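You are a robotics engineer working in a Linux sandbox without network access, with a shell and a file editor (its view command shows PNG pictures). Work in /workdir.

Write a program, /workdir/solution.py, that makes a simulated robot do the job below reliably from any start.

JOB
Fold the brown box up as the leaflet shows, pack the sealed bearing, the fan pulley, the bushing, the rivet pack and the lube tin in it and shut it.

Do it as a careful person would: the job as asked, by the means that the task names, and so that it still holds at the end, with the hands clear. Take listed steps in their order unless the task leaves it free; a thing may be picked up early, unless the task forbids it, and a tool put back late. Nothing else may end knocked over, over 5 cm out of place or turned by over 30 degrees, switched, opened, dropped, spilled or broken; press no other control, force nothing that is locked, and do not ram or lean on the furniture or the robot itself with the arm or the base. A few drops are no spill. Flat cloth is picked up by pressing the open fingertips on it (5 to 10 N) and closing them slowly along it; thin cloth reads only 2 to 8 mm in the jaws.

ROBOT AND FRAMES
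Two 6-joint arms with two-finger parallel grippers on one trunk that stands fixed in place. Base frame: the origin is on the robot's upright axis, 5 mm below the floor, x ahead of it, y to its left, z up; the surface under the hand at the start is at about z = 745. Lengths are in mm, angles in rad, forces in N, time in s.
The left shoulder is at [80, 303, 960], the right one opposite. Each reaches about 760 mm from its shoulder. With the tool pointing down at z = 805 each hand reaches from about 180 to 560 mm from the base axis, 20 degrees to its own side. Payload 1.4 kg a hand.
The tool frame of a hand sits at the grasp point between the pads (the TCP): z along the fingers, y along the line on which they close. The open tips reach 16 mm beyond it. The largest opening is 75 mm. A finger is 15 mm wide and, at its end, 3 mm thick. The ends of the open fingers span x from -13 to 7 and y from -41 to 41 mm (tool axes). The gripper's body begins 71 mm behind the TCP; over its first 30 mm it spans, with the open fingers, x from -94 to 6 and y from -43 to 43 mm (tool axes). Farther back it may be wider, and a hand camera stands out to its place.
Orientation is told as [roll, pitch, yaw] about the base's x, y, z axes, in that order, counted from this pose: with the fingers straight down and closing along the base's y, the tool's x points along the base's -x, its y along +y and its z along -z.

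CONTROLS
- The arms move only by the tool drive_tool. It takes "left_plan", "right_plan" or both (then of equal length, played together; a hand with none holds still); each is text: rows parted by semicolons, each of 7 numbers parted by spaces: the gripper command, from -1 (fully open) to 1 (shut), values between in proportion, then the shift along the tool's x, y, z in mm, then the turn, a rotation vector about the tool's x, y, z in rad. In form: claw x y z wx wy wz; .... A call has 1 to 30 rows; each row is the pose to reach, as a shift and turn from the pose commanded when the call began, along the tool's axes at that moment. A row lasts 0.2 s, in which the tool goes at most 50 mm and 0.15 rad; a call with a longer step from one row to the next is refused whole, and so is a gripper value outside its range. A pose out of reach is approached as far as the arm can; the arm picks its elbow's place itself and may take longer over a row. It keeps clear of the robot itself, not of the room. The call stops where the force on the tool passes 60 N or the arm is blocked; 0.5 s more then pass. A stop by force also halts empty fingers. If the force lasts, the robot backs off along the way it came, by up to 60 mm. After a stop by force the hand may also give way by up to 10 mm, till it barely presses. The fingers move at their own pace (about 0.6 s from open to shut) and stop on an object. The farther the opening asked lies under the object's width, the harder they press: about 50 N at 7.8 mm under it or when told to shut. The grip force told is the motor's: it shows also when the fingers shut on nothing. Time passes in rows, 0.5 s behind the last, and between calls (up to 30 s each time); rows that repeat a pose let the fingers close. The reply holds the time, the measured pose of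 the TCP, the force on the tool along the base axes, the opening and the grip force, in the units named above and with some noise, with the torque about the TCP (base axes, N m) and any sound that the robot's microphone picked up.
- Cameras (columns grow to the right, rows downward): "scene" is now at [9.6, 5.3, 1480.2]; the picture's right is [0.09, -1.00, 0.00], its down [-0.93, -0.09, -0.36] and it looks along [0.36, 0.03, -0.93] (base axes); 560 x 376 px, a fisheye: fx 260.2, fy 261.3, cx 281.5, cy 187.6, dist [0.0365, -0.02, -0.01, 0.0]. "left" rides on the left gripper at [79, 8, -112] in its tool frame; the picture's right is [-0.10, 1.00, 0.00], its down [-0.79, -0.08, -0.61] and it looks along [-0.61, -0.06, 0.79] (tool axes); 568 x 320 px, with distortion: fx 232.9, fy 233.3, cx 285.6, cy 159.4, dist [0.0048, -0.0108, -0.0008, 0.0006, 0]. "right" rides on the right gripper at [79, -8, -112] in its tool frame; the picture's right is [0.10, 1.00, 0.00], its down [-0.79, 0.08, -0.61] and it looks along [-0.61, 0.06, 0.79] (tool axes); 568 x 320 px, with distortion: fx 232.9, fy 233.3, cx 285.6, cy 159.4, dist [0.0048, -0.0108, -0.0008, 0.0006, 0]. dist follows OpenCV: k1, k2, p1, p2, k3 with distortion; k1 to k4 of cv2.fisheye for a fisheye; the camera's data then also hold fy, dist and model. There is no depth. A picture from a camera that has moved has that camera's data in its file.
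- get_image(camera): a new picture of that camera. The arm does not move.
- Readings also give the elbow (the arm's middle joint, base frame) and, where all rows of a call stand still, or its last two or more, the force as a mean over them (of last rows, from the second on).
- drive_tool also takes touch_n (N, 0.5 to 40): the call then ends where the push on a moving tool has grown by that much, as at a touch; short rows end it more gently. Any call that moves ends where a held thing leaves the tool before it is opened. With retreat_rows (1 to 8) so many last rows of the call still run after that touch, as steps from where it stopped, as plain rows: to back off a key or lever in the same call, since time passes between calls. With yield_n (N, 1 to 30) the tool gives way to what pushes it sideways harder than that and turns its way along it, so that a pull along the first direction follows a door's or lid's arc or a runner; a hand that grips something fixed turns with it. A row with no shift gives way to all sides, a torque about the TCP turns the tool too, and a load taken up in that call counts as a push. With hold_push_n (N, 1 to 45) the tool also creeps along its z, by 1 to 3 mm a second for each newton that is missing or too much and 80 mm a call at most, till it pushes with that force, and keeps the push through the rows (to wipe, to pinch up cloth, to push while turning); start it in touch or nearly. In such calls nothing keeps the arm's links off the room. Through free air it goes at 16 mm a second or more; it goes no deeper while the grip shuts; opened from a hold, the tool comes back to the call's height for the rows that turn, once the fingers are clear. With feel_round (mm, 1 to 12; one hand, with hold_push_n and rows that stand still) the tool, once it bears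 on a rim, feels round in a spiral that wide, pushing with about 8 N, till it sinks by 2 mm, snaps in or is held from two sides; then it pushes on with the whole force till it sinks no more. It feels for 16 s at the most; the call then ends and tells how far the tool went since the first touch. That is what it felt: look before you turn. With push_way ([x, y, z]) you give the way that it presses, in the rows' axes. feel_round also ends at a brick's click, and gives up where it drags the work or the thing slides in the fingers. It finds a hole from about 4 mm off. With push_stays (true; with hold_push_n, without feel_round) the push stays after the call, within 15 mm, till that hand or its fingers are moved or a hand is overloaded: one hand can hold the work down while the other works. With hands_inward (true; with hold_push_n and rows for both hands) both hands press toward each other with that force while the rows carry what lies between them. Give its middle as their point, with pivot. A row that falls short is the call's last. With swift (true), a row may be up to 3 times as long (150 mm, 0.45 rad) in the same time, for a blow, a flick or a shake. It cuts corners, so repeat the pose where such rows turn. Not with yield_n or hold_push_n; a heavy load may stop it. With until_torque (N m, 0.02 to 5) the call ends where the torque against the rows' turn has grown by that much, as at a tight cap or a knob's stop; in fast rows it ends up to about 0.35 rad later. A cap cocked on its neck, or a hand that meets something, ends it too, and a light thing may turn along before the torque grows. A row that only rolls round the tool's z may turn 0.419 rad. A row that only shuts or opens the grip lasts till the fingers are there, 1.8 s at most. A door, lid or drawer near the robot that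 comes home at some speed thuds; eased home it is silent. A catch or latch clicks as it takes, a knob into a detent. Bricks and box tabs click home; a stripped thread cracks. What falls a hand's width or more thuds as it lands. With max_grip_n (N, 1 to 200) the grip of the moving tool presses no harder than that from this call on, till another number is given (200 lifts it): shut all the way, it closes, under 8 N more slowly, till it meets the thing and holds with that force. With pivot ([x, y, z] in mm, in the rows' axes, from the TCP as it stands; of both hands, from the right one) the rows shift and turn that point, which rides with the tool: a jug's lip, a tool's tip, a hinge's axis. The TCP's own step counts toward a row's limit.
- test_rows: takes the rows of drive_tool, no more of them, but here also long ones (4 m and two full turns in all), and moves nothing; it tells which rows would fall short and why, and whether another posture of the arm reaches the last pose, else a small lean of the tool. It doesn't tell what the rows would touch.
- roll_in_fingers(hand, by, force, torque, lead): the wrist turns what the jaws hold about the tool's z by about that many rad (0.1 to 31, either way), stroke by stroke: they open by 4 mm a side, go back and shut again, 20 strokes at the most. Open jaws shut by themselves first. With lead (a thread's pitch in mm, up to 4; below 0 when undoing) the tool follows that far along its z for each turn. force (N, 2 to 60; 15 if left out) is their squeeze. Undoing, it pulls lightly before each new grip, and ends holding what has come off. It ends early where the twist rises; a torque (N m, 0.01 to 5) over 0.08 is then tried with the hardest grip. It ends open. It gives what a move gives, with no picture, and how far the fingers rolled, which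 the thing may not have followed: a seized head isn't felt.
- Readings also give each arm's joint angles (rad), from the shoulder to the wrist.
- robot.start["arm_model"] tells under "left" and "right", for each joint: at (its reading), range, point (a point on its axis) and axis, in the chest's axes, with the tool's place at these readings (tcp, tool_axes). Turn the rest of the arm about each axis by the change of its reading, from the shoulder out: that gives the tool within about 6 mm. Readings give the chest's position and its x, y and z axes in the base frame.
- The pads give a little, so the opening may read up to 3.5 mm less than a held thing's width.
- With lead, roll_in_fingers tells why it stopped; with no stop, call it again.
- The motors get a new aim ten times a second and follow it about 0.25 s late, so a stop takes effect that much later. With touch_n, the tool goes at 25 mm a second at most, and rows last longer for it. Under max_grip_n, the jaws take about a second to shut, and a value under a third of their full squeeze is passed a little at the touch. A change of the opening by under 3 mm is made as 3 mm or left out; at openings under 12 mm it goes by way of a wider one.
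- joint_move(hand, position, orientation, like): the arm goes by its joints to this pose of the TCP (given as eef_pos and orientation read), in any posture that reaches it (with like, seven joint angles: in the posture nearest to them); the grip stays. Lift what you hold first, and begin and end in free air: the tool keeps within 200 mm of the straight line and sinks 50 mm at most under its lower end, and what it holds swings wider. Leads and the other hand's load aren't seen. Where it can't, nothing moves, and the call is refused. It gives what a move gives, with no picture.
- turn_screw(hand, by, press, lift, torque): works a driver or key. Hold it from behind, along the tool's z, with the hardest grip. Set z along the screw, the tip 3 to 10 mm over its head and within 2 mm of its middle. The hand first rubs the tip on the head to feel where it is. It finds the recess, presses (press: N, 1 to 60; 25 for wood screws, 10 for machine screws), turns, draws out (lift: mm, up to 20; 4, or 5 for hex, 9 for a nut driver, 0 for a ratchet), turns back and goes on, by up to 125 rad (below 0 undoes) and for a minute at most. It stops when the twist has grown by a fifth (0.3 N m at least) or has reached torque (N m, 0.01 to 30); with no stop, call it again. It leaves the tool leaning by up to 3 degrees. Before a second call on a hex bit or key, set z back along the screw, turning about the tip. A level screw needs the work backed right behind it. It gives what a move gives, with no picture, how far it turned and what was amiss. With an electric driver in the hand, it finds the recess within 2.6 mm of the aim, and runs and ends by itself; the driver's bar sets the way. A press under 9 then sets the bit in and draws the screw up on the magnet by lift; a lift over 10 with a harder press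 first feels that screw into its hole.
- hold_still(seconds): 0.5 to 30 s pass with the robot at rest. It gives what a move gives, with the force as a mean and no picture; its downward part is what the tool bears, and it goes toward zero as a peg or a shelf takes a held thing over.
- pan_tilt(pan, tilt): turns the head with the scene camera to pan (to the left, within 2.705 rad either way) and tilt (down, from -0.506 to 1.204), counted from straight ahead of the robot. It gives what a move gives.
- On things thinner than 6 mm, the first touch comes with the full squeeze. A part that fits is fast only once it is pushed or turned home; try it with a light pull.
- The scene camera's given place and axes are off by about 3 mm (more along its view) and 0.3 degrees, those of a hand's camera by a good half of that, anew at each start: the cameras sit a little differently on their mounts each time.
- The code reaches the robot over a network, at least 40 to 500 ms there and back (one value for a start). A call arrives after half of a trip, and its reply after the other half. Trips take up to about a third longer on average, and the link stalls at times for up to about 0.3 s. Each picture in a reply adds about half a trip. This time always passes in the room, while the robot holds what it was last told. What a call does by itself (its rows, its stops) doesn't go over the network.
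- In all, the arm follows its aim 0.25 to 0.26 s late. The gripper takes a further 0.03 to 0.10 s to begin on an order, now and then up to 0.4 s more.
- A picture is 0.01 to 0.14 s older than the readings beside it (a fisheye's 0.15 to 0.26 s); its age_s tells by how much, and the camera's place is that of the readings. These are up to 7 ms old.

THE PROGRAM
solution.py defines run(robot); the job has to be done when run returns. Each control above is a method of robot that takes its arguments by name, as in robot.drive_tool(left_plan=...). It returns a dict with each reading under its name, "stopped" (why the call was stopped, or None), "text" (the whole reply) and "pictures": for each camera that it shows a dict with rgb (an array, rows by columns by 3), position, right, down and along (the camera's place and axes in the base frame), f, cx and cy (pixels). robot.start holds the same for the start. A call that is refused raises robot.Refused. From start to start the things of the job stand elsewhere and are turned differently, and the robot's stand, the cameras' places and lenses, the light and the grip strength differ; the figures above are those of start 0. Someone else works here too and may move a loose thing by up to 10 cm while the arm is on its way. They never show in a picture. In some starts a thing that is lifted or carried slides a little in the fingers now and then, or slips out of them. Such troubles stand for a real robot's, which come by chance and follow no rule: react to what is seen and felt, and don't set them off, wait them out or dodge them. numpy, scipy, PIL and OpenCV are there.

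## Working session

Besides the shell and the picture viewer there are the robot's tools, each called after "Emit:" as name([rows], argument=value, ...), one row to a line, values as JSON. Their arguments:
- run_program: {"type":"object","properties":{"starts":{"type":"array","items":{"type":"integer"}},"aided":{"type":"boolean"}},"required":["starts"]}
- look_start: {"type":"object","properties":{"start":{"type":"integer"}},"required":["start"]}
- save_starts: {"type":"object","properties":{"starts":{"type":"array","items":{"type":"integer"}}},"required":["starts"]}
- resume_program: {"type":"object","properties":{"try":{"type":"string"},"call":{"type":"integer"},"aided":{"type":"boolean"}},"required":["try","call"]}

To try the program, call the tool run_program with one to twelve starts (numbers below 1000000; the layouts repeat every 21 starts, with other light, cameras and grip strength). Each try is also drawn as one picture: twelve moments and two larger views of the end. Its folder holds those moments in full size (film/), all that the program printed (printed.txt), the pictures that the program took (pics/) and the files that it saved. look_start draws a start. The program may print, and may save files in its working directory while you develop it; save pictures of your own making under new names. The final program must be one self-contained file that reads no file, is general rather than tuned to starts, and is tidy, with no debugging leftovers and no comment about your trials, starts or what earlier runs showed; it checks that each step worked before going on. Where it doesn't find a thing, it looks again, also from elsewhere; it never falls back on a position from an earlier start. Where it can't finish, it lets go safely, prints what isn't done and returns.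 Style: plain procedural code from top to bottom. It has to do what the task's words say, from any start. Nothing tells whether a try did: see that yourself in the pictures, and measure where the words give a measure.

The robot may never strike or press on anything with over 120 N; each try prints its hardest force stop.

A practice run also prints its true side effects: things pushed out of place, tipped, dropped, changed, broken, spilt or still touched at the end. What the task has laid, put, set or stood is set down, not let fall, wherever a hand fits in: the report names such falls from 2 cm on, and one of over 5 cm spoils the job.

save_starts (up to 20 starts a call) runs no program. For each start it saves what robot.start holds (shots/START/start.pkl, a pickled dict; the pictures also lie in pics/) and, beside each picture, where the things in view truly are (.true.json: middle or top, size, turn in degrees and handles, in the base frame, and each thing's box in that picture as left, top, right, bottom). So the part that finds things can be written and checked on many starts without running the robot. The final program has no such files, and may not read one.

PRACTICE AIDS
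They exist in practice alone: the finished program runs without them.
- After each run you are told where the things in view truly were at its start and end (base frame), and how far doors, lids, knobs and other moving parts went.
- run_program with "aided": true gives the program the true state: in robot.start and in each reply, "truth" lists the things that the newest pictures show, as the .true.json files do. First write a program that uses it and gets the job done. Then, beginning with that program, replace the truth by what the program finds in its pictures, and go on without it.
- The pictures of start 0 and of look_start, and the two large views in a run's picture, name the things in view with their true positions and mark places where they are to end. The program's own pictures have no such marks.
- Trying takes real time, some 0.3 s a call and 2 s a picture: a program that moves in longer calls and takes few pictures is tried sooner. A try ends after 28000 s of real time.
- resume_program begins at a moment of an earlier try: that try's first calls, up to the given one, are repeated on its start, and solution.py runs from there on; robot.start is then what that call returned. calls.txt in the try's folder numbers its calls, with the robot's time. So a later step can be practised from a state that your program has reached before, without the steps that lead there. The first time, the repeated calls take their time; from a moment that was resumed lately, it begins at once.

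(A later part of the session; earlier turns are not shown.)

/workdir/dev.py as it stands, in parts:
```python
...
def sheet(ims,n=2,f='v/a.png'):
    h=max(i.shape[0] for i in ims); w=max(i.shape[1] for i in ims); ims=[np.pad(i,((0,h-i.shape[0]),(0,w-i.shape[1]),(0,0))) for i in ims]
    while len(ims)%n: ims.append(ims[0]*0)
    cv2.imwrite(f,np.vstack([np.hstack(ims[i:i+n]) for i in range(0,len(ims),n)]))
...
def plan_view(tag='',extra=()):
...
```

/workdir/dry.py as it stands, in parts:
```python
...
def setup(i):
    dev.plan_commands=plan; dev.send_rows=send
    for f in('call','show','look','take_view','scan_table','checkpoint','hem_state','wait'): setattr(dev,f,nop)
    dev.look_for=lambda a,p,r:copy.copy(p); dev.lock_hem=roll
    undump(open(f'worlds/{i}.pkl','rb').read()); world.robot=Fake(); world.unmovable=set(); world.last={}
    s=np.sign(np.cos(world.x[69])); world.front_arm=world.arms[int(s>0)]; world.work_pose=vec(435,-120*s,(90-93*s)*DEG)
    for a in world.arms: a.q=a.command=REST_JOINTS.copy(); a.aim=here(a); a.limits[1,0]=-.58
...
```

```bash
cd /workdir && export OMP_NUM_THREADS=1 OPENBLAS_NUM_THREADS=1 && (nohup python dry.py 0 1 2 3 4 5 6 8 9 11 > dry_a.txt 2>&1 &) ; (nohup python dry.py 12 13 14 15 16 17 18 19 20 > dry_b.txt 2>&1 &) ; cat src/h_carry.py
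```

```text
# ---------------------------------------------------------------- carrying parts

PAD = vec(-4, 0, 7)             # the middle of what the pads hold of a low part
GRASP_PITCHES = vec(-33, -22, -10, 5, 15, 25, 34, 42) * DEG
HEADINGS = np.arange(0, 360, 15) * DEG
FREE_INSIDE = vec(-83, -64), vec(83, 82)        # what the lid's wings and flap leave free of the box
CORNER_SPOTS = vec((-44, 52), (44, 52), (-44, -34), (44, -34))


def fingertip(y=0.0, pitch=1.0):
    """The lowest point of a finger whose pad is at this y, in the tool frame."""
    return vec(1 + 6 * np.clip(pitch / 0.1, -1, 1), y, 16)


def base_of(part):
    return part.centre - part.size[2] / 2 * EZ


def grasp_point(option, gap, lift=0.0):
    """The fingertips are just over the ground on either side of a part whose base is at the option's place."""
    *base, heading, pitch = option
    R = hand_axes(blend(EX, EY, heading), pitch)
    return place(base + (1 + lift + R[2] @ (PAD - fingertip(0, pitch))) * EZ, R, PAD, gap)


def grasp_task(spots, pitch, gap):
    """Reaching down to one of these (base, heading, cost) spots."""
    costs = {(*base, heading, pitch): cost + abs(pitch - 0.3) / 2 for base, heading, cost in spots}
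    return list(costs), lambda *option: [grasp_point(option, gap, lift) for lift in (65, 0)], \
        lambda *option: costs[option]


def pick_spots(part):
    headings = part.yaw + vec(90, 270) * DEG if part.size[0] > part.size[1] else HEADINGS
    return [(base_of(part), heading, 0) for heading in headings]


def pick_gap(part):
    return min(part.size[1] + (12 if in_box(part.centre) else 26), 75.0)


def in_box(point):
    origin, R = box_pose()
    return (np.abs((point - origin) @ R)[:2] < (100, 90)).all()


def low_route(arm, part, corners):
    """A carried part's path by these points, no higher than it has to be, and the height of that."""
    knots = np.array([true_joints_for(arm, *point[:2]) for point in corners])
    blocks, lifts = everything_but(arm, part.name), vec(20, 42, 68, 100, 150, 200, 260)
    if joint_margin(arm, knots).min() < 0.04 or clearance(arm, knots[1:-1], part.size[1], BODY_BLOCKS).min(initial=9) < 6:
        return np.inf, None
    p, R = true_chain(arm, joint_line(knots, 0.05))[:2]
    points = p * [1, 1, 0] + (corners[-1][0][2] + lifts[:, None, None]) * EZ
    q = true_joints_for(arm, points, R)
    underside = (points + R @ PAD - 9 * EZ)[..., None, :] + (part.size[0] / 2 + 4) * blend(EX, EY, HEADINGS[::2])
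    blocked = (clearance(arm, q, part.size[1], blocks) < 4) | (distance(underside, blocks).min(-1) < 13)
    levels = (blocked * np.arange(1, len(lifts) + 1)[:, None]).max(0)
    levels = np.maximum.reduce([np.pad(levels, 1)[k:k + len(p)] for k in range(3)])
    levels = np.minimum(np.maximum.accumulate(levels), np.maximum.accumulate(levels[::-1])[::-1])
    if levels.max() == len(lifts) or joint_margin(arm, q[levels, range(len(p))]).min() < 0:
        return np.inf, None
    path = [(*pose, *corners[-1][2:]) for pose in zip(points[levels, range(len(p))], R)]
    return lifts[levels.max()], [shifted(corners[0], (path[0][0] - corners[0][0]) * EZ)] + path


def carrying_route(arm, part, pick, put):
    """The straight route, or one that passes between the raised lid and the robot if that is lower."""
    start, goal = grasp_point(pick, 0.0), grasp_point(put, 0.0)
    best, near_side = low_route(arm, part, [start, goal]), world.front_arm.side
    for lane, x, heading in product(([80], [160], [240, 70], [300, 50]), (165, 185), HEADINGS[::2]):
        if best[0] <= 100 or not world.tray_ready:
            break
        corners = [grasp_point((*box_point(near_side * x, y, 40), heading, 0.0), 0.0) for y in lane]
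        if all(clearance(arm, true_joints_for(arm, *point[:2]), part.size[1], card_blocks()) > 8 for point in corners):
            best = min(best, low_route(arm, part, [start, *corners, goal]), key=lambda route: route[0])
    return best


def plan_transfer(part, spots):
    """The best arm, pick option and put option for taking a part to one of these spots, or None."""
    plans, blocks = [], part_blocks(part.name) + card_blocks(flat_panels())
    for pitch in GRASP_PITCHES if spots else ():
        for first, arm, pick in ranked(*grasp_task(pick_spots(part), pitch, pick_gap(part)), blocks=blocks):
            for second, _, put in ranked(*grasp_task(spots, pitch, part.size[1] + 2), [arm], blocks):
                plans.append((min(first, second) + 0.2 * (first + second), arm, pick, put))
    best, best_value = None, -np.inf
    for rating, arm, pick, put in sorted(plans, key=lambda plan: -plan[0]):
        if rating > best_value:
            height, path = carrying_route(arm, part, pick, put)
            if rating - max(height - 70, 0) / 200 > best_value:
                best, best_value = (arm, pick, put, path), rating - max(height - 70, 0) / 200
    best and log("carry", best[3] and max(p[0][2] for p in best[3]) - table_height(), round(best_value, 2))  # DEV
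    return best


def outline_of(part, yaw):
    """Level steps from a part's middle to its rim."""
    rim = blend(EX, EY, np.arange(8) * np.pi / 4)
    return (rim.round() if part.size[0] > part.size[1] else rim) * part.size / 2 @ turn(EZ, -yaw)


def rim_distance(part, heading):
    if part.size[0] == part.size[1]:
        return part.size[0] / 2
    return 0.5 / (np.abs(blend(EX, EY, heading - part.yaw)) / part.size).max()


def room_inside(points):
    """How far a part's outline keeps within the free space of the box."""
    origin, R = box_pose()
    local = ((points - origin) @ R)[..., :2]
    return np.minimum(local - FREE_INSIDE[0], FREE_INSIDE[1] - local).min((-1, -2))


def spots_in_box(part):
    """The bushing belongs in the middle and the other parts round it."""
    homes = CORNER_SPOTS.mean(0, keepdims=True) if part.name == "bushing" else CORNER_SPOTS
    others, spots = part_blocks(part.name), []
    for home, offset in product(homes, vec(*product((-6, 0, 6), repeat=2))):
        base = box_point(*(home + offset), CARD / 2)
        outlines = base + 5 * EZ + outline_of(part, HEADINGS + np.pi / 2)
        rooms = np.minimum(room_inside(outlines), distance(outlines, others).min(-1) - 3)
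        spots += [(base, heading, norm(offset) / 60 + max(5 - room, 0) / 20)
                  for heading, room in zip(HEADINGS, rooms) if room > 0]
    return spots


def spots_on_table(part, cost_of, avoid=()):
    """The best free places on the table that the arm nearest to a part gets to."""
    bases = level_grid(vec(450, 0, table_height()), vec(330, 750), 25).reshape(-1, 3)
    reach = norm((bases - min(world.arms, key=lambda arm: norm(part.centre - arm.shoulder)).shoulder)[:, :2])
    rims = bases[:, None] + 60 * blend(EX, EY, HEADINGS[::3])
    cards = [block(point * [1, 1, 0] + table_height() * EZ, (0, 0, 0))
             for point in card_points(world.x, SLAB_POINTS[::4], SLAB_PANEL[::4])]
    room = distance(bases, cards + card_blocks() + part_blocks(part.name) + fixed_blocks() + list(avoid))
    costs = cost_of(bases) + np.maximum(100 - room, 0) / 100 + np.maximum(np.abs(reach - 420) - 80, 0) / 200
    costs[(room < 55) | (np.abs(reach - 430) > 200) | (off_table(rims).max(-1) > 1)] = np.inf
    spots = []
    while len(spots) < 400 and np.isfinite(costs.min()):
        spots += [(bases[costs.argmin()], heading, costs.min()) for heading in HEADINGS[::2]]
        costs[norm(bases - spots[-1][0]) < 40] = np.inf
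    return [(base, heading, cost - spots[0][2]) for base, heading, cost in spots]


def look_for(arm, part, reach):
    """Find a part anew in a hand's view; returns None if it is not within reach of its place."""
    found = find_part(take_view(arm), part.name, base_of(part), reach,
                      CARD_COLOUR if in_box(part.centre) else TABLE_COLOUR, places_but(part.name))
    log("see", part.name, "%.2f" % found.score, (found.centre - part.centre)[:2], found.size[1].round(), part_error(found))  # DEV
    return found if found.score > (0.33 if reach < 30 else 0.42) else None


def confirm(arm, part, if_unseen=None):
    """The part as a hand above it sees it, provided that it still lies about where it was."""
    found = look_for(arm, part, 25) or look_for(arm, part, 130) or if_unseen
    if not found:
        world.mistakes.append(world.parts.pop(part.name))
        raise Failed("the %s is not where it was seen" % part.name)
    found.yaw = part.yaw + wrap(2 * (found.yaw - part.yaw)) / 2 * (part.size[0] > part.size[1])
    world.parts[part.name] = found
    if norm(found.centre - part.centre) > 15 or abs(found.yaw - part.yaw) > 20 * DEG:
        raise Failed("the %s has moved" % part.name)
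    return found


def touch_down(arm, option, gap, press):
    p, R, _, force = grasp_point(option, gap)
    move(arm, grasp_point(option, gap, 5), step=9, free=not arm.load)
    move(arm, (p, R, gap, force - np.r_[press * EZ, 0, 0, 0]), step=2, hold=1)


def pick_up(arm, part, pick):
    """Set the fingertips down round a part, centre them by a last look and shut them; returns the opening."""
    gap = pick_gap(part)
    travel(arm, grasp_point(pick, gap, 65))
    yaw, part = part.yaw, confirm(arm, part)
    posture = pick[3] + part.yaw - yaw, pick[4]
    move(arm, grasp_point((*base_of(part), *posture), gap, 30), step=10)
    touch_down(arm, (*base_of(part), *posture), gap, 4)
    show(arm, "at", fingertip(0, pick[4]))  # DEV
    seen = SimpleNamespace(**vars(part))
    seen.centre = part.centre + (tool_point(arm, fingertip(0, pick[4])) - base_of(part)) * EZ
    miss = ((look_for(arm, seen, 20) or seen).centre - tool_point(arm, PAD)) * [1, 1, 0]
    log("miss", miss)  # DEV
    if norm(miss) > 6:
        move(arm, shifted(arm.aim, 5 * EZ))
        touch_down(arm, (*base_of(part) + miss, *posture), gap, 4)
    width = min(grip(arm, 0.0, 12 if part.name == "rivet pack" else 30) for _ in range(2))
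    log("width", width)  # DEV
    if abs(width + 1 - PARTS[part.name][0][1]) > 10:
        raise Failed("the jaws did not get the %s" % part.name)
    arm.load = world.parts.pop(part.name)
    arm.load.yaw -= posture[0]
    return width


def transfer(part, arm, pick, put, path):
    """Pick a part up and set it down as planned."""
    width = pick_up(arm, part, pick)
    move(arm, shifted(arm.aim, 18 * EZ), *path, step=30)
    if arm.read_gap > 0.7 * width:
        touch_down(arm, put, 0.0, 3)
    show(arm, "put", fingertip(0, pick[4]))  # DEV
    if arm.read_gap < 0.7 * width:
        raise Failed("the %s slipped from the jaws" % part.name)
    part, arm.load = arm.load, None
    part.centre, part.yaw = np.r_[tool_point(arm, PAD)[:2], put[2] + part.size[2] / 2], part.yaw + put[3]
    world.parts[part.name] = part
    grip(arm, min(arm.read_gap + 9, 75), 20)
    move(arm, shifted(arm.aim, 25 * EZ), shifted(arm.aim, 55 * EZ), shifted(arm.aim, 70 * EZ, 75.0), step=10, hold=1)
    world.parts[part.name] = look_for(arm, part, 20) or part
    rest(arm)


def drag(part):
    """Hook the shut fingertips behind a part that the jaws cannot take, and draw it to a handier distance."""
    arm = min(world.arms, key=lambda arm: norm(part.centre - arm.shoulder))
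    outward = (part.centre - arm.shoulder) * [1, 1, 0]
    obstacles = card_blocks() + part_blocks(part.name) + fixed_blocks()

    def at(option, share, press):
        length, heading, tilt, roll = option
        R, way = hand_axes(unit(cross(EZ, outward)), tilt) @ turn(EZ, roll), blend(EX, EY, heading)
        behind = rim_distance(part, heading) + 12 + 8 * np.cos(tilt)
        return place(base_of(part) + (share * length - behind) * way + 5 * EZ, R,
                     vec(0, 0, 16) - np.sign(R[2]) * [6, 3, 0], 0.0, -press * EZ)

    def keys(*option):
        return [shifted(at(option, 0, 0), 55 * EZ), at(option, 0, 3), at(option, 1, 3)]

    def cost(length, heading, tilt, roll):
        gain = abs(norm(outward) - 430) - abs(norm(outward + length * blend(EX, EY, heading)) - 430)
        return (120 - gain) / 200 + abs(tilt) / 2 + abs(roll) / 8

    options = []
    for length, heading in product((45, 80, 120), HEADINGS):
        way = base_of(part) + np.linspace(15, length - 10, 5)[:, None] * blend(EX, EY, heading)
        if cost(length, heading, 0, 0) < 0.5 and distance(way, obstacles).min() > part.size[0] / 2 + 10 \
                and off_table(way[-1] + 50 * blend(EX, EY, HEADINGS)).max() < 1:
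            options += product([length], [heading], vec(-20, 10, 30, 42, 50, 57, 64, 70) * DEG,
                               vec(-100, -75, -45, 0, 45, 75, 100) * DEG)
    if not options or in_box(part.centre):
        raise Failed("there is no room to move the " + part.name)
    _, option = choose("draw the %s nearer" % part.name, options, keys, cost, [arm], part_blocks(part.name))
    travel(arm, keys(*option)[0])
    part = confirm(arm, part, part)
    move(arm, at(option, 0, 0), at(option, 0, 6), step=7, hold=1, max_grip_n=20)
    show(arm, "hook", arm.aim[3][3:])  # DEV
    move(arm, at(option, 1, 4), at(option, 0.9, 0), shifted(at(option, 0.9, 0), 55 * EZ), step=7)
    part.centre = part.centre + (option[0] - 12) * blend(EX, EY, option[1])
    rest(arm)


def make_room(needed):
    """Put the loose parts that lie in these blocks aside; returns whether that could be done."""
    x = world.x.copy()
    x[POSE], x[CREASES] = world.work_pose, 0
    work_place = [block(point, (0, 0, 0)) for point in card_points(x, SLAB_POINTS[::4], SLAB_PANEL[::4])] + needed
    for name in loose_parts():
        part = world.parts[name]
        if distance(base_of(part) + 5 * EZ, needed) < part.size[0] / 2:
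            plan = plan_transfer(part, spots_on_table(
                part, lambda bases: np.maximum(130 - distance(bases, work_place), 0) / 100
                + norm(bases - part.centre) / 600, needed))
            if not plan:
                world.unmovable.add(name)
                return False
            log("park", name, plan[0].hand[0], vec(*plan[1]), vec(*plan[2]))  # DEV
            transfer(part, *plan)
    return True


def take_stock():
    """With both arms at rest, see how the box and the parts stand."""
    def sort_out():
        world.packed |= {part.name for part in world.parts.values()
                         if room_inside(part.centre + outline_of(part, part.yaw)) > -8 and world.tray_ready}

    sort_out()
    scan_table(look()[0], loose_parts())
    search_parts()
    sort_out()


def pack(name):
    """Put a part in the box, or else nearer to the box's side that faces the robot."""
    part, handy = world.parts[name], box_point(190 * world.front_arm.side, 60, 0)
    plan = plan_transfer(part, spots_in_box(part)) or plan_transfer(part, spots_on_table(
        part, lambda bases: norm(bases - handy) / 400, [block(part.centre, (0, 0, 0), pad=10)]))
    if plan:
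        log("pack", name, plan[0].hand[0], vec(*plan[1]), vec(*plan[2]))  # DEV
        transfer(part, *plan)
    else:
        drag(part)
    take_stock()
```

```bash
cd /workdir && cat src/d_room.py; cat stub.py exp.py brief.py
```

```text
# ---------------------------------------------------------------- clearance

# Balls that cover a finger (y counted from its pad) and the rest of a hand, in the tool frame.
FINGER_BALLS = vec((1, 2, 11, 5), (1, 5, -8, 6), (-20, 5, -10, 6), (-2, 9, -32, 9), (-22, 9, -32, 9),
                   (-44, 9, -35, 9), (-6, 17, -60, 13), (-44, 17, -60, 13), (-80, 17, -66, 13))
HAND_BALLS = vec(*[(x, y, -89, 20) for x in (-13, -44, -75) for y in (-24, 24)],
                 (-44, 0, -122, 35), (12, 0, -125, 18), (48, 0, -125, 14), (88, 0, -120, 26))
LINK_BALLS = [(5, 5, 0, 38), (4, 4, 0, 38), (3, 4, 0.5, 40), (3, 3, 0, 42), (2, 3, 0.75, 48), (2, 3, 0.5, 55),
              (2, 3, 0.25, 55), (2, 2, 0, 55), (1, 2, 0.6, 50)]
FINGER_COUNT = 2 * len(FINGER_BALLS)
BALL_RADII = np.r_[FINGER_BALLS[:, 3], FINGER_BALLS[:, 3], HAND_BALLS[:, 3], vec(*LINK_BALLS)[:, 3]]
# The robot keeps its two arms' commanded poses about this far apart; it does not count the cameras.
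GUARD_RADII = BALL_RADII + np.r_[np.full(FINGER_COUNT + 8, 8), -80, -80, 10, 0, 0, 10, 25, 30, 30, 25, 10]


def block(centre, half, R=np.eye(3), pad=0.0):
    return np.r_[centre, half, pad, R.ravel()]


PLINTH = block((0, 0, 820), (160, 410, 73))
BODY_BLOCKS = [block((0, 0, 700), (160, 422, 193), pad=8), block((0, 0, 1200), (60, 70, 400), pad=20)]


def arm_balls(arm, q, gap, cal=None):
    p, R, points = true_chain(arm, q, cal)
    finger = FINGER_BALLS[:, :3] + EY * (gap + 0 * q[..., 0])[..., None, None] / 2
    hand = np.concatenate([finger, finger * [1, -1, 1], 0 * finger[..., :1, :] + HAND_BALLS[:, :3]], -2)
    links = np.stack([points[..., a, :] * (1 - t) + points[..., b, :] * t for a, b, t, _ in LINK_BALLS], -2)
    return np.concatenate([hand @ inverse(R) + p[..., None, :], links], -2)


def card_blocks(but=()):
    blocks = []
    for name, (shift, R) in panel_frames(world.x).items():
        outline = world.x[SIZE] * PANELS[name].outline
        low, high = outline.min(0), outline.max(0)
        if name not in but:
            blocks.append(block(shift + R @ (low + high) / 2, (high - low + CARD * EZ) / 2, R))
    return blocks


def flat_panels():
    return [name for name, (_, R) in panel_frames(world.x).items() if R[2, 2] > 0.99]


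def table_height():
    return world.x[BOX][2] - CARD / 2


def table_block():
    return block((0, 0, table_height() - 200), (2000, 2000, 200))


def off_table(points):
    return distance(points * [1, 1, 0] + world.table[2] * EZ, [world.table])


def part_blocks(*but):
    """Blocks for the parts; a round one takes three."""
    return [block(part.centre, part.size / 2 * shape, turn(EZ, part.yaw + angle * DEG))
            for part in world.parts.values() if part.name not in but
            for shape, angle in ([(1, 0)] if part.size[0] > part.size[1] else
                                 product([(0.93, 0.53, 1)], (0, 60, 120)))]


def fixed_blocks():
    return BODY_BLOCKS + world.leaflet + world.walls


def other(arm):
    return world.arms[arm is world.arms[0]]


def arm_blocks(arm, q=None, margin=15):
    balls = arm_balls(arm, true_joints(arm) if q is None else q, arm.gap)
    return [block(centre, (0, 0, 0), pad=radius + margin) for centre, radius in zip(balls, BALL_RADII)]


def guard_blocks(arm, q, gap, force):
    balls = arm_balls(arm, q + joint_loads(arm, q, force)[1] / STIFFNESS, gap)
    return [block(centre, (0, 0, 0), pad=radius) for centre, radius in zip(balls, GUARD_RADII)]


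def distance(points, blocks):
    """How far each point is from the nearest block."""
    nearest = np.full(points.shape[:-1], 1e4)
    for item in blocks:
        over = np.abs((points - item[:3]) @ item[7:].reshape(3, 3)) - item[3:6]
        outside = np.maximum(over, 0)
        depth = np.minimum(np.maximum(np.maximum(over[..., 0], over[..., 1]), over[..., 2]), 0)
        nearest = np.minimum(nearest, np.sqrt(np.einsum("...i,...i", outside, outside)) + depth - item[6])
    return nearest


def clearance(arm, q, gap, blocks, touched=()):
    """The least room around an arm. Its fingers may meet the touched blocks."""
    balls = arm_balls(arm, q, gap)
    as_read = arm_balls(arm, q - world.x[arm.cal][ZERO], gap, 0 * CAL_MEAN)
    room = np.minimum(distance(balls, blocks), distance(as_read, BODY_BLOCKS))
    room[..., FINGER_COUNT:] = np.minimum(room[..., FINGER_COUNT:],
                                          distance(balls[..., FINGER_COUNT:, :], touched))
    return (room - BALL_RADII).min(-1)


def joint_margin(arm, q):
    """The least angle left to a joint's stop; 150 mm of spare reach count as one rad."""
    read = q - world.x[arm.cal][ZERO]
    low = np.maximum(arm.limits[:, 0], [-2, -2, 0, -2, 0.15, -3])
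    high = np.minimum(arm.limits[:, 1], [2, 3, 3, 2, np.pi - 0.15, 3])
    bend = q[..., 2] - FOREARM_BEND
    spare = (UPPER_ARM + FOREARM) * bend * np.abs(bend) / 8
    return np.minimum(np.minimum(read - low, high - read).min(-1), spare / 150)


def stack(paths):
    """Paths of equal length as arrays of positions, axes, gaps and forces."""
    return [np.array([[point[k] for point in path] for path in paths], float) for k in range(4)]


def joint_ease(arm, q):
    """From 1 up, these paths keep well off the joints' stops; under 0, they are unusable."""
    jumps = np.abs(np.diff(q, axis=-2)).max((-1, -2), initial=0) > 2.2
    return np.where(jumps, -1, (joint_margin(arm, q).min(-1) - 0.05) / 0.2)


def rate(arm, keys, costs, blocks, touched, guarded, keep=60):
    """Rate stacked key poses by their room at the joints and around the arm; under 0 is unusable."""
    p, R, gap, force = keys
    q = true_joints_for(arm, p, R)
    ease = joint_ease(arm, q)
    rating = np.full(ease.shape, -1.0)
    order = np.argsort(costs - np.minimum(ease, 1), kind="stable")
    order = order[ease[order] > 0]
    for first in range(0, len(order), keep):
        some = order[first:first + keep]
        if rating.max() >= min(ease[some[0]], 1) - costs[some[0]] + 2:
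            break
        push = joint_loads(arm, q[some], force[some])[1]
        aim = q[some] + push / STIFFNESS
        worst = np.minimum.reduce([
            (1.25 - strain(arm, q[some], push).max(-1)) / 0.25,
            ease[some], (joint_margin(arm, aim).min(-1) - 0.04) / 0.15,
            (clearance(arm, q[some], gap[some], blocks, touched).min(-1) - 2) / 20,
            clearance(arm, aim, gap[some], BODY_BLOCKS).min(-1) / 10])
        apart = (distance(arm_balls(arm, aim, gap[some]), guarded) - GUARD_RADII).min((-1, -2))
        merit = np.minimum(worst, 1) + np.minimum(apart / 40 - 1, 0) - costs[some]
        rating[some] = np.where(worst > 0, np.maximum(merit + 2, 0.01), -1)
    return rating


def ranked(options, keys_of, cost_of, arms=None, blocks=(), touched=None, guarded=(), count=1):
    """Each arm's best (rating, arm, option) for a motion whose key poses depend on the option."""
    keys, costs = stack([keys_of(*option) for option in options]), vec(*[cost_of(*o) for o in options])
    touched = (card_blocks() if touched is None else touched) + [table_block()]
    found = []
    for arm in arms or world.arms:
        rating = rate(arm, keys, costs, fixed_blocks() + list(blocks), touched, guarded)
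        found += [(rating[k], arm, options[k]) for k in np.argsort(-rating)[:count] if rating[k] > 0]
    return sorted(found, key=lambda item: -item[0])


def choose(what, *arguments, **options):
    found = ranked(*arguments, **options)
    if not found:
        raise Failed("no arm has room to " + what)
    log("choose", what, found[0][1].hand[0], np.round(found[0][2], 1).tolist(), round(found[0][0] - 2, 2))  # DEV
    return found[0][1:]


import sys,traceback
sys.path.insert(0,'/workdir')
import rec, exp, dev
def run(robot):
    dev.LOGF=open('log.txt','w')
    try: exp.run(rec.Rec(robot))
    except Exception as e:
        t=('EXC',repr(e),[f'{f.name}:{f.lineno}' for f in traceback.extract_tb(e.__traceback__)[1:]]); print(*t); dev.out(*t)
import dev
from dev import *
def run(rb): dev.run(rb); checkpoint('end')
"""brief.py RUN: one compact line per start"""
import sys,glob,re
for d in sorted(sum([glob.glob(f'runs/{a}*') for a in sys.argv[1:]],[])):
    o=[];last=None;n=0
    for l in open(d+'/log.txt'):
        w=l.split()
        if not w: continue
        if w[0]=='pinch': n+=1
        if w[0]=='##':
            if n: o.append('x%d'%n); n=0
            k=''.join(x[0] for x in w[2:-1] if x!='the'); o.append((k if k!=last else '+')+w[1]); last=k
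        elif w[0]=='slide': o.append('@')
        elif w[0]=='park': o.append('park')
        elif w[0]=='hook': o.append('hook')
        elif w[0]=='POOR': o.append('POOR')
        elif w[0]=='carry' and float(w[1])>100: o.append('^%d'%float(w[1]))
        elif w[0]=='CUT': o.append('CUT:'+(re.findall("left the tool|body|other arm|blocked|force|out of reach",l) or ['?'])[-1].split()[-1])
        elif w[0] in('TROUBLE','EXC'): t='!'+' '.join(w[1:])[:34]+'!'; o+=[t] if t not in o[-3:] else ['!']
    print(d[5:],*o)
```

```bash
cd /workdir && grep -n "^def \|^class " dev.py && sed -n "/^def plan_view/,/^def why/p" dev.py && sed -n "/^def why/,/^def /p" dev.py | head -30; ls shots/10/pics
```

```text
7:def tr(r):
14:def trs(r,all=False):
21:def out(*a):
26:def show(a,tag='',t=vec(7,0,16)):
31:def dump(): return zlib.compress(pickle.dumps({k:v for k,v in vars(world).items() if k not in('robot','last')}),1)
32:def undump(b): world.full_strokes=[]; vars(world).setdefault('edge_push',6.); vars(world).setdefault('locked',False); vars(world).update(pickle.loads(zlib.decompress(b) if b[0]==0x78 else b))
33:def checkpoint(what):
36:def restore(rb,run,n):
38:def snapshot(): return {'world':dump()}
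39:def overlay(view,k=2):
46:def sheet(ims,n=2,f='v/a.png'):
50:def why(task,arms=None,blocks=(),touched=None):
59:def note_truth(r):
63:def part_error(p): return 'err %s'%(p.centre[:2]-THINGS[p.name]['centre'][:2]).round() if p.name in THINGS else ''
65:def compare(q):
76:def state(run,n):
81:def patch():
89:def plan_view(tag='',extra=()):
99:def restore_at(rb,run,n):
112:def tips(a,tag=''):
116:def hem_state(arm,tag):
def plan_view(tag='',extra=()):
    k=.26; im=np.full((270,380,3),255,np.uint8); P=lambda p:np.int32(np.stack([190-k*p[...,1],265-k*p[...,0]],-1)*16)
    def rect(b,c,t=1): cv2.polylines(im,[P(b[:3]+(vec((1,1,0),(1,-1,0),(-1,-1,0),(-1,1,0))*b[3:6])@b[7:].reshape(3,3).T)],True,c,t,cv2.LINE_AA,4)
    rect(world.table,(200,120,0)); rect(PLINTH,(0,0,0)); [rect(b,(120,120,120)) for b in world.leaflet[:1]]
    for a in world.arms: cv2.circle(im,tuple(P(a.shoulder)),int(480*k*16),(200,255,200),1,cv2.LINE_AA,4)
    for x,c in [(world.x,(40,100,180))]+[(e,(0,170,0)) for e in extra]:
        for n,it in PANELS.items(): cv2.polylines(im,[P(np.array([panel_point(n,p,x) for p in it.outline]))],True,c,1,cv2.LINE_AA,4)
    for n,p in world.parts.items(): cv2.circle(im,tuple(P(p.centre)),int(p.size[0]/2*k*16),{'s':(130,130,130),'f':(0,0,0),'b':(0,180,220),'r':(0,0,255),'l':(255,0,0)}[n[0]],-1,cv2.LINE_AA,4)
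    cv2.putText(im,str(tag),(3,14),0,.5,(0,0,0)); im[0]=im[:,0]=0
    return im
def restore_at(rb,run,n):
    """the world at any call of an earlier run"""
    import rec
    for name,k,r,note in rec.load(glob.glob(D+'/runs/'+run+'*')[0])[1:]:
        if note['n']>n: break
        if 'world' in note: undump(note['world'])
        for arm in getattr(world,'arms',[]):
            if 'left_eef_pos' in r: read_arm(arm,r)
            if arm.hand+'_plan' in k:
                row=np.array(k[arm.hand+'_plan'].split(';')[-1].split(),float); p,R=chain(arm,arm.command)[:2]
                arm.command=solve_joints(arm,p+R@row[1:4],R@rot(row[4:])); arm.gap=37.5*(1-row[0])
    world.robot=rb; rb.n=n; world.last=rb.start
    for arm in world.arms: arm.aim=here(arm)
def tips(a,tag=''):
    p,R=tool_pose(a); c,Rb=box_pose(); I=lambda v:','.join('%.0f'%x for x in v)
    t=[Rb.T@(p+R@vec(1+6*np.sign(-R[2,0]),s*a.read_gap/2,16)-c) for s in(-1,1)]
    out(tag,*['%s,%.1f'%(I(v[:2]),v[2]) for v in t],'gap',a.read_gap,a.read_grip,'F',I(Rb.T@world.last.get(a.hand+'_contact_force',np.zeros(3))),'T',I(100*Rb.T@world.last.get(a.hand+'_wrist_torque',np.zeros(3))),trs(world.last))
def hem_state(arm,tag):
    t=tr(world.last); p,R=tool_pose(arm); c,Rb=box_pose()
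    out(' ',tag,'tip',(Rb.T@(p+R@vec(-5,0,16)-c)+[0,91.5,0]).round(),'rail',(Rb.T@(p+R@RAIL-c)+[0,91.5,0]).round(),'gap',arm.read_gap,arm.read_grip,'F',(Rb.T@world.last.get(arm.hand+'_contact_force',np.zeros(3))).round(),[t.get(k) for k in('F','T','I','Ls')],t.get('box'))
def why(task,arms=None,blocks=(),touched=None):
    keys=stack([task[1](*o) for o in task[0]]); p,R,gap,force=keys
    touched=(card_blocks() if touched is None else touched)+[table_block()]
    for a in arms or world.arms:
        q=true_joints_for(a,p,R); m=joint_margin(a,q); c=clearance(a,q,gap,fixed_blocks()+list(blocks),touched)
        push=joint_loads(a,q,force)[1]; s=strain(a,q,push); am=joint_margin(a,q+push/STIFFNESS)
        k=np.argmax(np.minimum.reduce([(m-.05)/.2,(c-2)/20,(1.25-s)/.25,(am-.04)/.15]).min(1)); print(a.hand,np.round(task[0][k],2).tolist(),'jm',m[k].round(2).tolist(),'cl',c[k].round(),'strain',s[k].round(2).tolist(),'aim',am[k].round(2).tolist())

TRUE={}; THINGS={}; FRESH={}; world.clicks=0
def note_truth(r):
000_left.json
000_left.png
000_left.true.json
000_right.json
000_right.png
000_right.true.json
000_scene.json
000_scene.png
000_scene.true.json
```

View /workdir/shots/10/pics/000_scene.png

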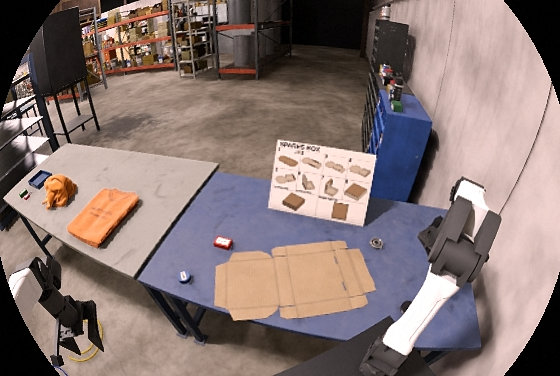

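```bash
cd /workdir && cat > t1.py <<'E'
from dry import *
ims=[]
for i in range(21):
    setup(i)
    x=world.x.copy(); x[POSE]=world.work_pose
    ims.append(plan_view(i,[x]))
sheet([ims[k] for k in (10,1,4,11,15,18)],3)
setup(10); print(world.table[:7], np.degrees(np.arctan2(world.table[10],world.table[7])), world.leaflet[0][:7], world.x[POSE], len(world.walls))
E
OMP_NUM_THREADS=1 python t1.py; cat src/g_find.py | sed -n "/^def room_map/,\$p"
```

```text
[ 541.1 -438.   747.5  360.   620.     0.1    0. ] -38.0 [ 768.6 -531.9  874.   153.   222.     3.     0. ] [ 436.  -360.    -0.3] 2
def room_map(views):
    """The table's level as the head sees it: a grid, its warmth and redness, and where these are known."""
    grid = level_grid(vec(550, 0, world.x[BOX][2]), vec(550, 1100), 4)
    total = sum(sample(np.dstack([view.warmth, view.colour[..., 0], 1 + 0 * view.warmth])
                       * ((view.hidden == 0) & (view.colour.max(-1) > 8))[..., None], project(view, grid))
                for view in views)
    warmth, red, _ = np.moveaxis(total / np.maximum(total[..., 2:], 0.5), -1, 0)
    return grid, warmth, red, total[..., 2] > 0.5


def find_blank(grid, warmth, _, seen):
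    shape = np.float32(on_blank(level_grid(80 * EY, 330, 4)))
    evidence = card_votes(warmth) * seen
    score, middle, yaw = best_match(grid, evidence, shape - cv2.GaussianBlur(shape, (0, 0), 3),
                                    np.arange(-90, 270, 2) * DEG)
    log("blank %.2f" % score)  # DEV
    if score > 0.38:
        world.x[BOX] = *(middle - 80 * blend(EY, -EX, yaw)), yaw
    return score > 0.38


def best_span(positions, votes):
    """The total, the start and the end of the stretch of positions that has the most votes."""
    totals, edges = np.histogram(positions, np.arange(-1600, 1600, 8), weights=votes)
    totals = np.r_[0, np.cumsum(totals - 0.5)]
    end = np.argmax(totals - np.minimum.accumulate(totals))
    start = np.argmin(totals[:end + 1])
    return totals[end] - totals[start], edges[start], edges[end]


def find_furniture(grid, warmth, red, seen):
    """Find the table by the colour around the blank, and the leaflet that stands on it."""
    origin, R = box_pose()
    light = red / np.median(red[seen & (np.abs(warmth) < 0.03)])
    bare = (warmth < 0.07) & (light > 0.33) & (light < 1.4) | on_blank((grid - origin) @ R)
    pale = ~bare & (light > 1)

    x, y, _ = np.moveaxis(level_grid(0, 260, 4), -1, 0)
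    pattern = (np.abs(y) < 210) * (x >= 0) * (x < 70) * 2.0 - (np.abs(y) < 250) * (x > -24) * (x < 70)
    score, foot, yaw = best_match(grid, (1.0 * pale - bare) * seen, pattern - pattern.sum() / np.abs(pattern).sum()
                                  * np.abs(pattern), np.arange(-70, 71, 2) * DEG)
    R = turn(EZ, yaw)
    world.leaflet = [block(foot + R @ vec(87, 0, 125), (153, 222, 3), R @ turn(EY, -55 * DEG)),
                     block(foot + R @ vec(140, 0, 50), (70, 215, 50), R)] if score > 0.65 else []

    front = seen & ~(pale & (np.abs((grid - foot) @ R[:, 1]) < 300) & ((grid - foot) @ R[:, 0] > -10))
    points, votes, fits = grid[front], np.where(bare[front], 1.0, -1.0), []
    for yaw in np.arange(-60, 61) * DEG:
        x, y, _ = (points @ turn(EZ, yaw)).T
        middle = origin @ turn(EZ, yaw)
        _, right, left = best_span(y, votes * (np.abs(x - middle[0]) < 150))
        _, near, far = best_span(x, votes * (y > right) * (y < left))
        total, right, left = best_span(y, votes * (x > near) * (x < far))
        fits.append((total * (left - right > far - near), yaw, near, far, right, left))
    _, yaw, near, far, right, left = max(fits)
    log("leaflet %.2f" % score, foot[:2], "table", round(yaw / DEG), near, far - near, right, left - right)  # DEV
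    R = turn(EZ, yaw)
    world.table = block(R @ vec((near + far) / 2, (right + left) / 2, table_height()),
                        ((far - near) / 2, (left - right) / 2, 0.1), R)
    walls = [block(R @ vec(500, end, 1000), (1500, 200, 1000), R) for end in (right - 210, left + 210)]
    world.walls = [wall for wall in walls
                   if all(clearance(arm, REST_JOINTS, 75.0, [wall]) > 20 for arm in world.arms)]


# ---------------------------------------------------------------- finding the parts

TABLE_COLOUR, CARD_COLOUR = (105, 120, 140), (150, 115, 75)
# Each part's size, the colour of its sides, the discs or rectangles on its top (width, colour, height over it),
# and the least score of a match.
PARTS = {
    "sealed bearing": (vec(52, 52, 16), (118, 118, 122), [(52, (190, 182, 175), 0), (40, (60, 55, 55), 0),
                                                          (29, (190, 182, 175), 0), (19, (62, 64, 70), 0)], 0.5),
    "fan pulley": (vec(56, 56, 16), (42, 40, 44), [(56, (54, 50, 50), 0), (29, (28, 27, 28), 0),
                                                   (29, (59, 56, 57), 6), (11, (14, 13, 14), 6)], 0.58),
    "bushing": (vec(38, 38, 17), (92, 70, 38), [(38, (160, 115, 60), 0), (20, (45, 35, 25), 0)], 0.58),
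    "rivet pack": (vec(62, 40, 21), (120, 40, 38), [((62, 40), (175, 65, 60), 0), ((49, 26), (203, 201, 202), 0)], 0.52),
    "lube tin": (vec(50, 50, 20), (55, 78, 115), [(50, (100, 128, 172), 0), ((37, 19), (195, 193, 203), 0)], 0.56)}


def features(colour):
    """Brightness and two hues, in which light and colour cast are mere offsets."""
    return np.float32(np.log(colour) @ vec((0.17, 1, 0.7), (0.17, 0, -1.4), (0.17, -1, 0.7)))


def edge_field(image, step):
    """The direction of the edges in a picture of features, whichever side is the brighter."""
    along, across = np.gradient(image, step, axis=(0, 1))
    total = dot(along, along) + dot(across, across) + 0.035 ** 2
    return np.dstack([dot(along, along) - dot(across, across), 2 * dot(along, across)]) / total[..., None]


def likeness(image, pattern, area):
    """For each pixel: 1 if the image round it equals the pattern but for an offset, and 0 if it is unrelated."""
    weights, pattern = area / area.sum(), pattern - pattern[area].mean(0)
    mean, own = correlate(image, weights), dot(pattern, pattern)[area].mean()
    spread = correlate(dot(image, image), weights) - dot(mean, mean)
    return 2 * sum(correlate(image[..., k], weights * pattern[..., k]) for k in range(image.shape[2])) / (spread + own)


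def part_pattern(name, yaw, scale, step, slant, ground):
    """How a part looks at the level of its top, seen at a slant, and which pixels belong to it."""
    size, side, layers, _ = PARTS[name]
    grid = level_grid(0, size[0] / 2 + 16 + size[2] * norm(slant), step)[..., :2]
    image, nearest = np.zeros(grid.shape[:2] + (3,)) + ground, np.inf
    for shape, colour, height in [(layers[0][0], side, -share * size[2]) for share in (1, 0.66, 0.33)] + layers:
        points = (grid + height * slant) @ turn(EZ, yaw)[:2, :2] / scale
        outside = norm(points) - shape / 2 if np.isscalar(shape) else (np.abs(points) - vec(*shape) / 2).max(-1)
        image += np.clip(0.5 - outside / step, 0, 1)[..., None] * (colour - image)
        nearest = np.minimum(nearest, outside)
    return features(cv2.GaussianBlur(image, (0, 0), 1.2)), nearest < 8


def match_part(view, name, grid, yaws, scales, slant, ground):
    """For each point of a grid, how well a part fits there, and the yaw and scale at which it does."""
    step, pixels = norm(grid[0, 1] - grid[0, 0]), project(view, grid)
    image, hidden = features(sample(view.colour, pixels, 4)), sample(view.hidden, pixels, 1)
    edges, options, scores = edge_field(image, step), list(product(yaws, scales)), []
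    for yaw, scale in options:
        pattern, area = part_pattern(name, yaw, scale, step, slant, ground)
        scores.append((likeness(image, pattern, area) + likeness(edges, edge_field(pattern, step), area)) / 2)
    return np.max(scores, 0) * (correlate(hidden, area / area.sum()) < 0.3), vec(*options)[np.argmax(scores, 0)]


def yaws_of(name, count):
    return [0.0] if np.isscalar(PARTS[name][2][-1][0]) else np.arange(count) * np.pi / count


def find_part(view, name, near, reach, ground=TABLE_COLOUR, taken=()):
    """The best fit of a part that stands within reach of a point, other than at the places taken."""
    size = PARTS[name][0]
    top, camera = near + size[2] * EZ, camera_pose(view, world.x)[0]
    fine = np.clip(0.7 * norm(camera - top) / view.picture["f"], 1, 2.5)
    yaws, scales = yaws_of(name, 9), [1]
    for step, half in ((2.5, reach), (fine, 5)):
        slant = np.clip((camera - top)[:2] / (camera - near)[2], -1.5, 1.5)
        grid = level_grid(top, half + 65, step)
        scores, options = match_part(view, name, grid, yaws, scales, slant, ground)
        for place in taken:
            scores *= norm(grid - place) > 27
        best = np.unravel_index(np.argmax(scores - (norm(grid - top) > half)), scores.shape)
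        top, (yaw, scale) = grid[best], options[best]
        yaws, scales = yaw + vec(-12, -6, 0, 6, 12) * DEG if len(yaws) > 1 else yaws, (0.93, 1, 1.07)
    return SimpleNamespace(name=name, centre=top - size[2] / 2 * EZ, size=size * [scale, scale, 1], yaw=yaw,
                           score=scores[best])


def places_but(name):
    return [part.centre for part in world.parts.values() if part.name != name]


def least_score(match):
    """How well a match has to fit to be believed."""
    known, least = world.parts.get(match.name), PARTS[match.name][3]
    if known:
        least += 0.2 * (norm(match.centre - known.centre) > 130)
    elif in_box(match.centre) and world.tray_ready:
        least = 0.48
    return least + 0.12 * sum(mistake.name == match.name and norm(match.centre - mistake.centre) < 30
                              for mistake in world.mistakes)


def scan_table(view, names):
    """Look for these parts all over the table, and note where they are."""
    grid = level_grid(vec(480, 0, table_height() + 18), vec(440, 900), 3)
    free = (off_table(grid) < 40) & (sample(covered(view, world.leaflet), project(view, grid)) == 0)
    matches = []
    for name in names:
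        scores = match_part(view, name, grid, yaws_of(name, 4), [1], np.zeros(2), TABLE_COLOUR)[0] * free
        for _ in range(3):
            spot = grid.reshape(-1, 3)[scores.argmax()]
            if scores.max() > 0.3:
                matches.append(find_part(view, name, spot - 18 * EZ, 14))
            scores *= norm(grid - spot) > 35
        if name not in world.parts and world.tray_ready:
            matches.append(find_part(view, name, box_point(0, 0, CARD / 2), 110, CARD_COLOUR, places_but(name)))
    settled = {name: part for name, part in world.parts.items() if name not in names}
    for part in sorted(matches, key=lambda part: (part.name == "sealed bearing", -part.score)):
        if part.name not in settled and part.score > least_score(part) \
                and all(norm(part.centre - item.centre) > 30 for item in settled.values()):
            if part.name not in world.parts or norm(part.centre - world.parts[part.name].centre) > 12: log("saw", part.name, part.centre[:2].round(), "%.2f" % part.score)  # DEV
            settled[part.name] = part
    world.parts.update(settled)
```

View /workdir/v/a.png

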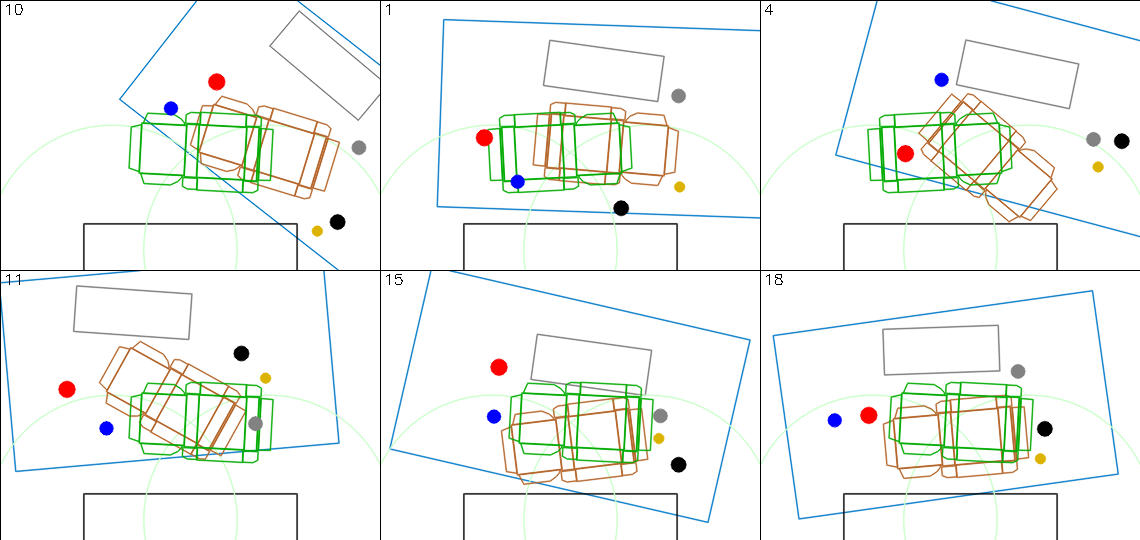

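```bash
cd /workdir && grep -n "world.table\|off_table" src/*.py | cut -c1-150; cat src/c_box.py; cat ed.py; cat dry_?.txt
```

```text
src/d_room.py:54:def off_table(points):
src/d_room.py:55:    return distance(points * [1, 1, 0] + world.table[2] * EZ, [world.table])
src/f_see.py:34:    view.over_table = (covered(view, [world.table]) > view.hidden) & (covered(view, world.leaflet) == 0)
src/f_see.py:266:    world.table, world.table_warmth = block((600, 0, table_height()), (300, 500, 0.1)), -0.1
src/g_find.py:90:    world.table = block(R @ vec((near + far) / 2, (right + left) / 2, table_height()),
src/g_find.py:197:    free = (off_table(grid) < 40) & (sample(covered(view, world.leaflet), project(view, grid)) == 0)
src/g_look.py:179:    spots = unseen = spots[off_table(spots) < 1]
src/h_carry.py:138:    costs[(room < 55) | (np.abs(reach - 430) > 200) | (off_table(rims).max(-1) > 1)] = np.inf
src/h_carry.py:240:                and off_table(way[-1] + 50 * blend(EX, EY, HEADINGS)).max() < 1:
src/i_work.py:69:    overhang = (off_table(points[-1]) * (points[-1, ..., 2] < table_height() + 6)).max(-1)
# ---------------------------------------------------------------- box model

CARD = 3.0


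def panel(name, parent, hinge, outward, outline):
    outline = np.c_[outline, np.zeros(len(outline))]
    if cross(outline, np.roll(outline, -1, 0))[:, 2].sum() < 0:
        outline = outline[::-1]
    hinge = vec(*hinge, 0)
    return SimpleNamespace(name=name, parent=parent, hinge=hinge, outward=outward, outline=outline,
                           axis=cross(outward, EZ), width=((outline - hinge) @ outward).max())


def blank_panels():
    """The panels of the flat blank, each after the one that it hangs on."""
    def whole(*half):
        return list(half) + [(-x, y) for x, y in half[::-1]]

    panels = [
        panel("floor", None, (0, 0), EY, whole((101.5, -91.5), (101.5, 91.5))),
        panel("front wall", "floor", (0, -91.5), -EY, whole((103, -91.5), (103, -139.5))),
        panel("wall top", "front wall", (0, -139.5), -EY, whole((99.5, -139.5), (99.5, -146.4))),
        panel("inner wall", "wall top", (0, -146.4), -EY, whole((99.5, -146.4), (98, -192.7))),
        panel("back wall", "floor", (0, 91.5), EY, whole((101, 91.5), (101, 139.6))),
        panel("lid", "back wall", (0, 139.6), EY, whole((96.5, 139.6), (96.5, 312.6))),
        panel("flap", "lid", (0, 312.6), EY, whole((90.5, 312.6), (79, 352.5)))]
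    for side, sign in (("left", -1), ("right", 1)):
        for name, parent, hinge, outward, outline in (
                ("side", "floor", (101.5, 0), EX,
                 [(101.5, -88.2), (149.6, -88.2), (149.6, 88.2), (101.5, 88.2)]),
                ("front ear", side + " side", (127, -88.2), -EY,
                 [(105.5, -88.2), (105.5, -146), (139, -146), (148.7, -127), (148.7, -88.2)]),
                ("back ear", side + " side", (126, 88.2), EY,
                 [(104.5, 88.2), (104.5, 144), (138, 144), (147.3, 125), (147.3, 88.2)]),
                ("wing", "lid", (96.5, 240), EX,
                 [(96.5, 145), (108, 151), (121, 163), (135.5, 190), (135.5, 292), (96.5, 307)])):
            panels.append(panel(side + " " + name, parent, vec(*hinge) * [sign, 1],
                                outward * [sign, 1, 1], np.array(outline) * [sign, 1]))
    for index, item in enumerate(panels):
        item.index = index
    return {item.name: item for item in panels}


PANELS = blank_panels()
WALLS = ["left side", "right side", "front wall"]
FRONT = ["front wall", "wall top", "inner wall"]
FRONT_EARS = ["left front ear", "right front ear"]
LID = ["back wall", "lid", "flap", "left wing", "right wing"]

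# The estimated state: both arms' calibration, the head camera's error, and the box's pose,
# its size against the drawing and its crease angles.
HEAD, BOX, SIZE, CREASES = slice(60, 66), slice(66, 70), 70, slice(71, 71 + len(PANELS))
POSE = [66, 67, 69]             # the box's x, y and yaw


def crease(name):
    """Where a panel's angle is kept in the state."""
    return CREASES.start + PANELS[name].index


def box_pose(x=None):
    x = world.x if x is None else x
    return x[..., BOX][..., :3], turn(EZ, x[..., BOX][..., 3])


def box_point(*point):
    origin, R = box_pose()
    return origin + world.x[SIZE] * R @ vec(*point)


def panel_frames(x):
    """For each panel, the shift and turn that take it from the flat blank to its place."""
    frames = {"floor": box_pose(x)}
    for item in list(PANELS.values())[1:]:
        shift, R = frames[item.parent]
        turned = R @ turn(item.axis, x[..., crease(item.name)])
        frames[item.name] = shift + x[..., SIZE, None] * ((R - turned) @ item.hinge), turned
    return frames


def hinge_frame(name, x=None):
    """A crease's middle and axis, the direction of its panel when flat, and the parent's normal."""
    item = PANELS[name]
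    shift, R = panel_frames(world.x if x is None else x)[item.parent]
    return shift + world.x[SIZE] * R @ item.hinge, R @ item.axis, R @ item.outward, R[:, 2]


def panel_point(name, point, x=None):
    """Where a point of the flat blank is now."""
    shift, R = panel_frames(world.x if x is None else x)[name]
    return shift + world.x[SIZE] * R @ point


def with_angles(angles):
    x = world.x.copy()
    for name, angle in angles.items():
        x[crease(name)] = angle
    return x


def move_box(pose):
    """Note that the box has come to this pose with what it holds."""
    origin, change = box_pose()[0].copy(), pose - world.x[POSE]
    for part in (world.parts[name] for name in world.packed):
        part.centre = origin + change * [1, 1, 0] + turn(EZ, change[2]) @ (part.centre - origin)
        part.yaw += change[2]
    world.x[POSE] = pose


def angle_of(*names):
    return sum(world.x[crease(name)] for name in names)


def expect(name, angle, doubt=7 * DEG):
    """Take a crease to be near this angle till the next look."""
    world.x[crease(name)], world.doubts[name] = angle, doubt


def sub(f,*pairs):
    import glob
    f=f if '.' in f else glob.glob('/workdir/src/'+f+'*.py')[0]
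    s=open(f).read()
    for a,b in zip(pairs[::2],pairs[1::2]):
        assert a in s,(f,a); s=s.replace(a,b)
    open(f,'w').write(s)
def cut(f,a,b,new):
    """replace from a up to (not including) b"""
    import glob
    f=f if '.' in f else glob.glob('/workdir/src/'+f+'*.py')[0]
    s=open(f).read(); i=s.index(a); j=s.index(b,i+1) if b else len(s)
    open(f,'w').write(s[:i]+new+s[j:])
0 r0.7 @410,-120,-3 park:rl r0.6 r1.0 r1.0 r0.4 l0.8 l0.1 r0.4 | r1.0 r0.7 r0.7 | l0.8 l0.5 l1.0 l0.3 l-0.1 | @425,-100,-23 pack:br ^121 pack:rl ^121 pack:ll pack:fr pack:sr | | calls 391 cpu 90
1 r0.9 @410,120,183 park:rl park:ll l0.6 l1.0 l1.0 r0.1 l0.4 l0.4 r0.8 | l1.0 l0.7 l0.7 | r0.5 r0.8 r1.0 r0.4 r-0.1 | @425,100,203 ^121 pack:br ^121 pack:sr ^120 pack:fr pack:rl pack:ll | | calls 403 cpu 94
12 r0.4 @410,-120,-3 park:fr park:br r0.6 r1.0 r1.0 r0.4 l0.8 l0.1 r0.4 | r1.0 r0.7 r0.7 | l0.8 l0.5 l1.0 l0.4 l-0.1 | @425,-100,-23 pack:br ^120 pack:rl ^121 pack:ll pack:sr pack:fr | | calls 405 cpu 97
13 l1.0 @410,-120,-3 park:sr park:br r0.6 r1.0 r1.0 r0.4 l0.8 l0.1 r0.4 | r1.0 r0.7 r0.7 | l0.8 l0.5 l1.0 l0.3 l-0.1 | @425,-100,-23 pack:br ^121 pack:rl ^121 pack:ll drag !pack the fan pulley: no arm has room to draw the fan pulley nearer EXC Failed('could not pack the fan pulley')  calls 367 cpu 101
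```

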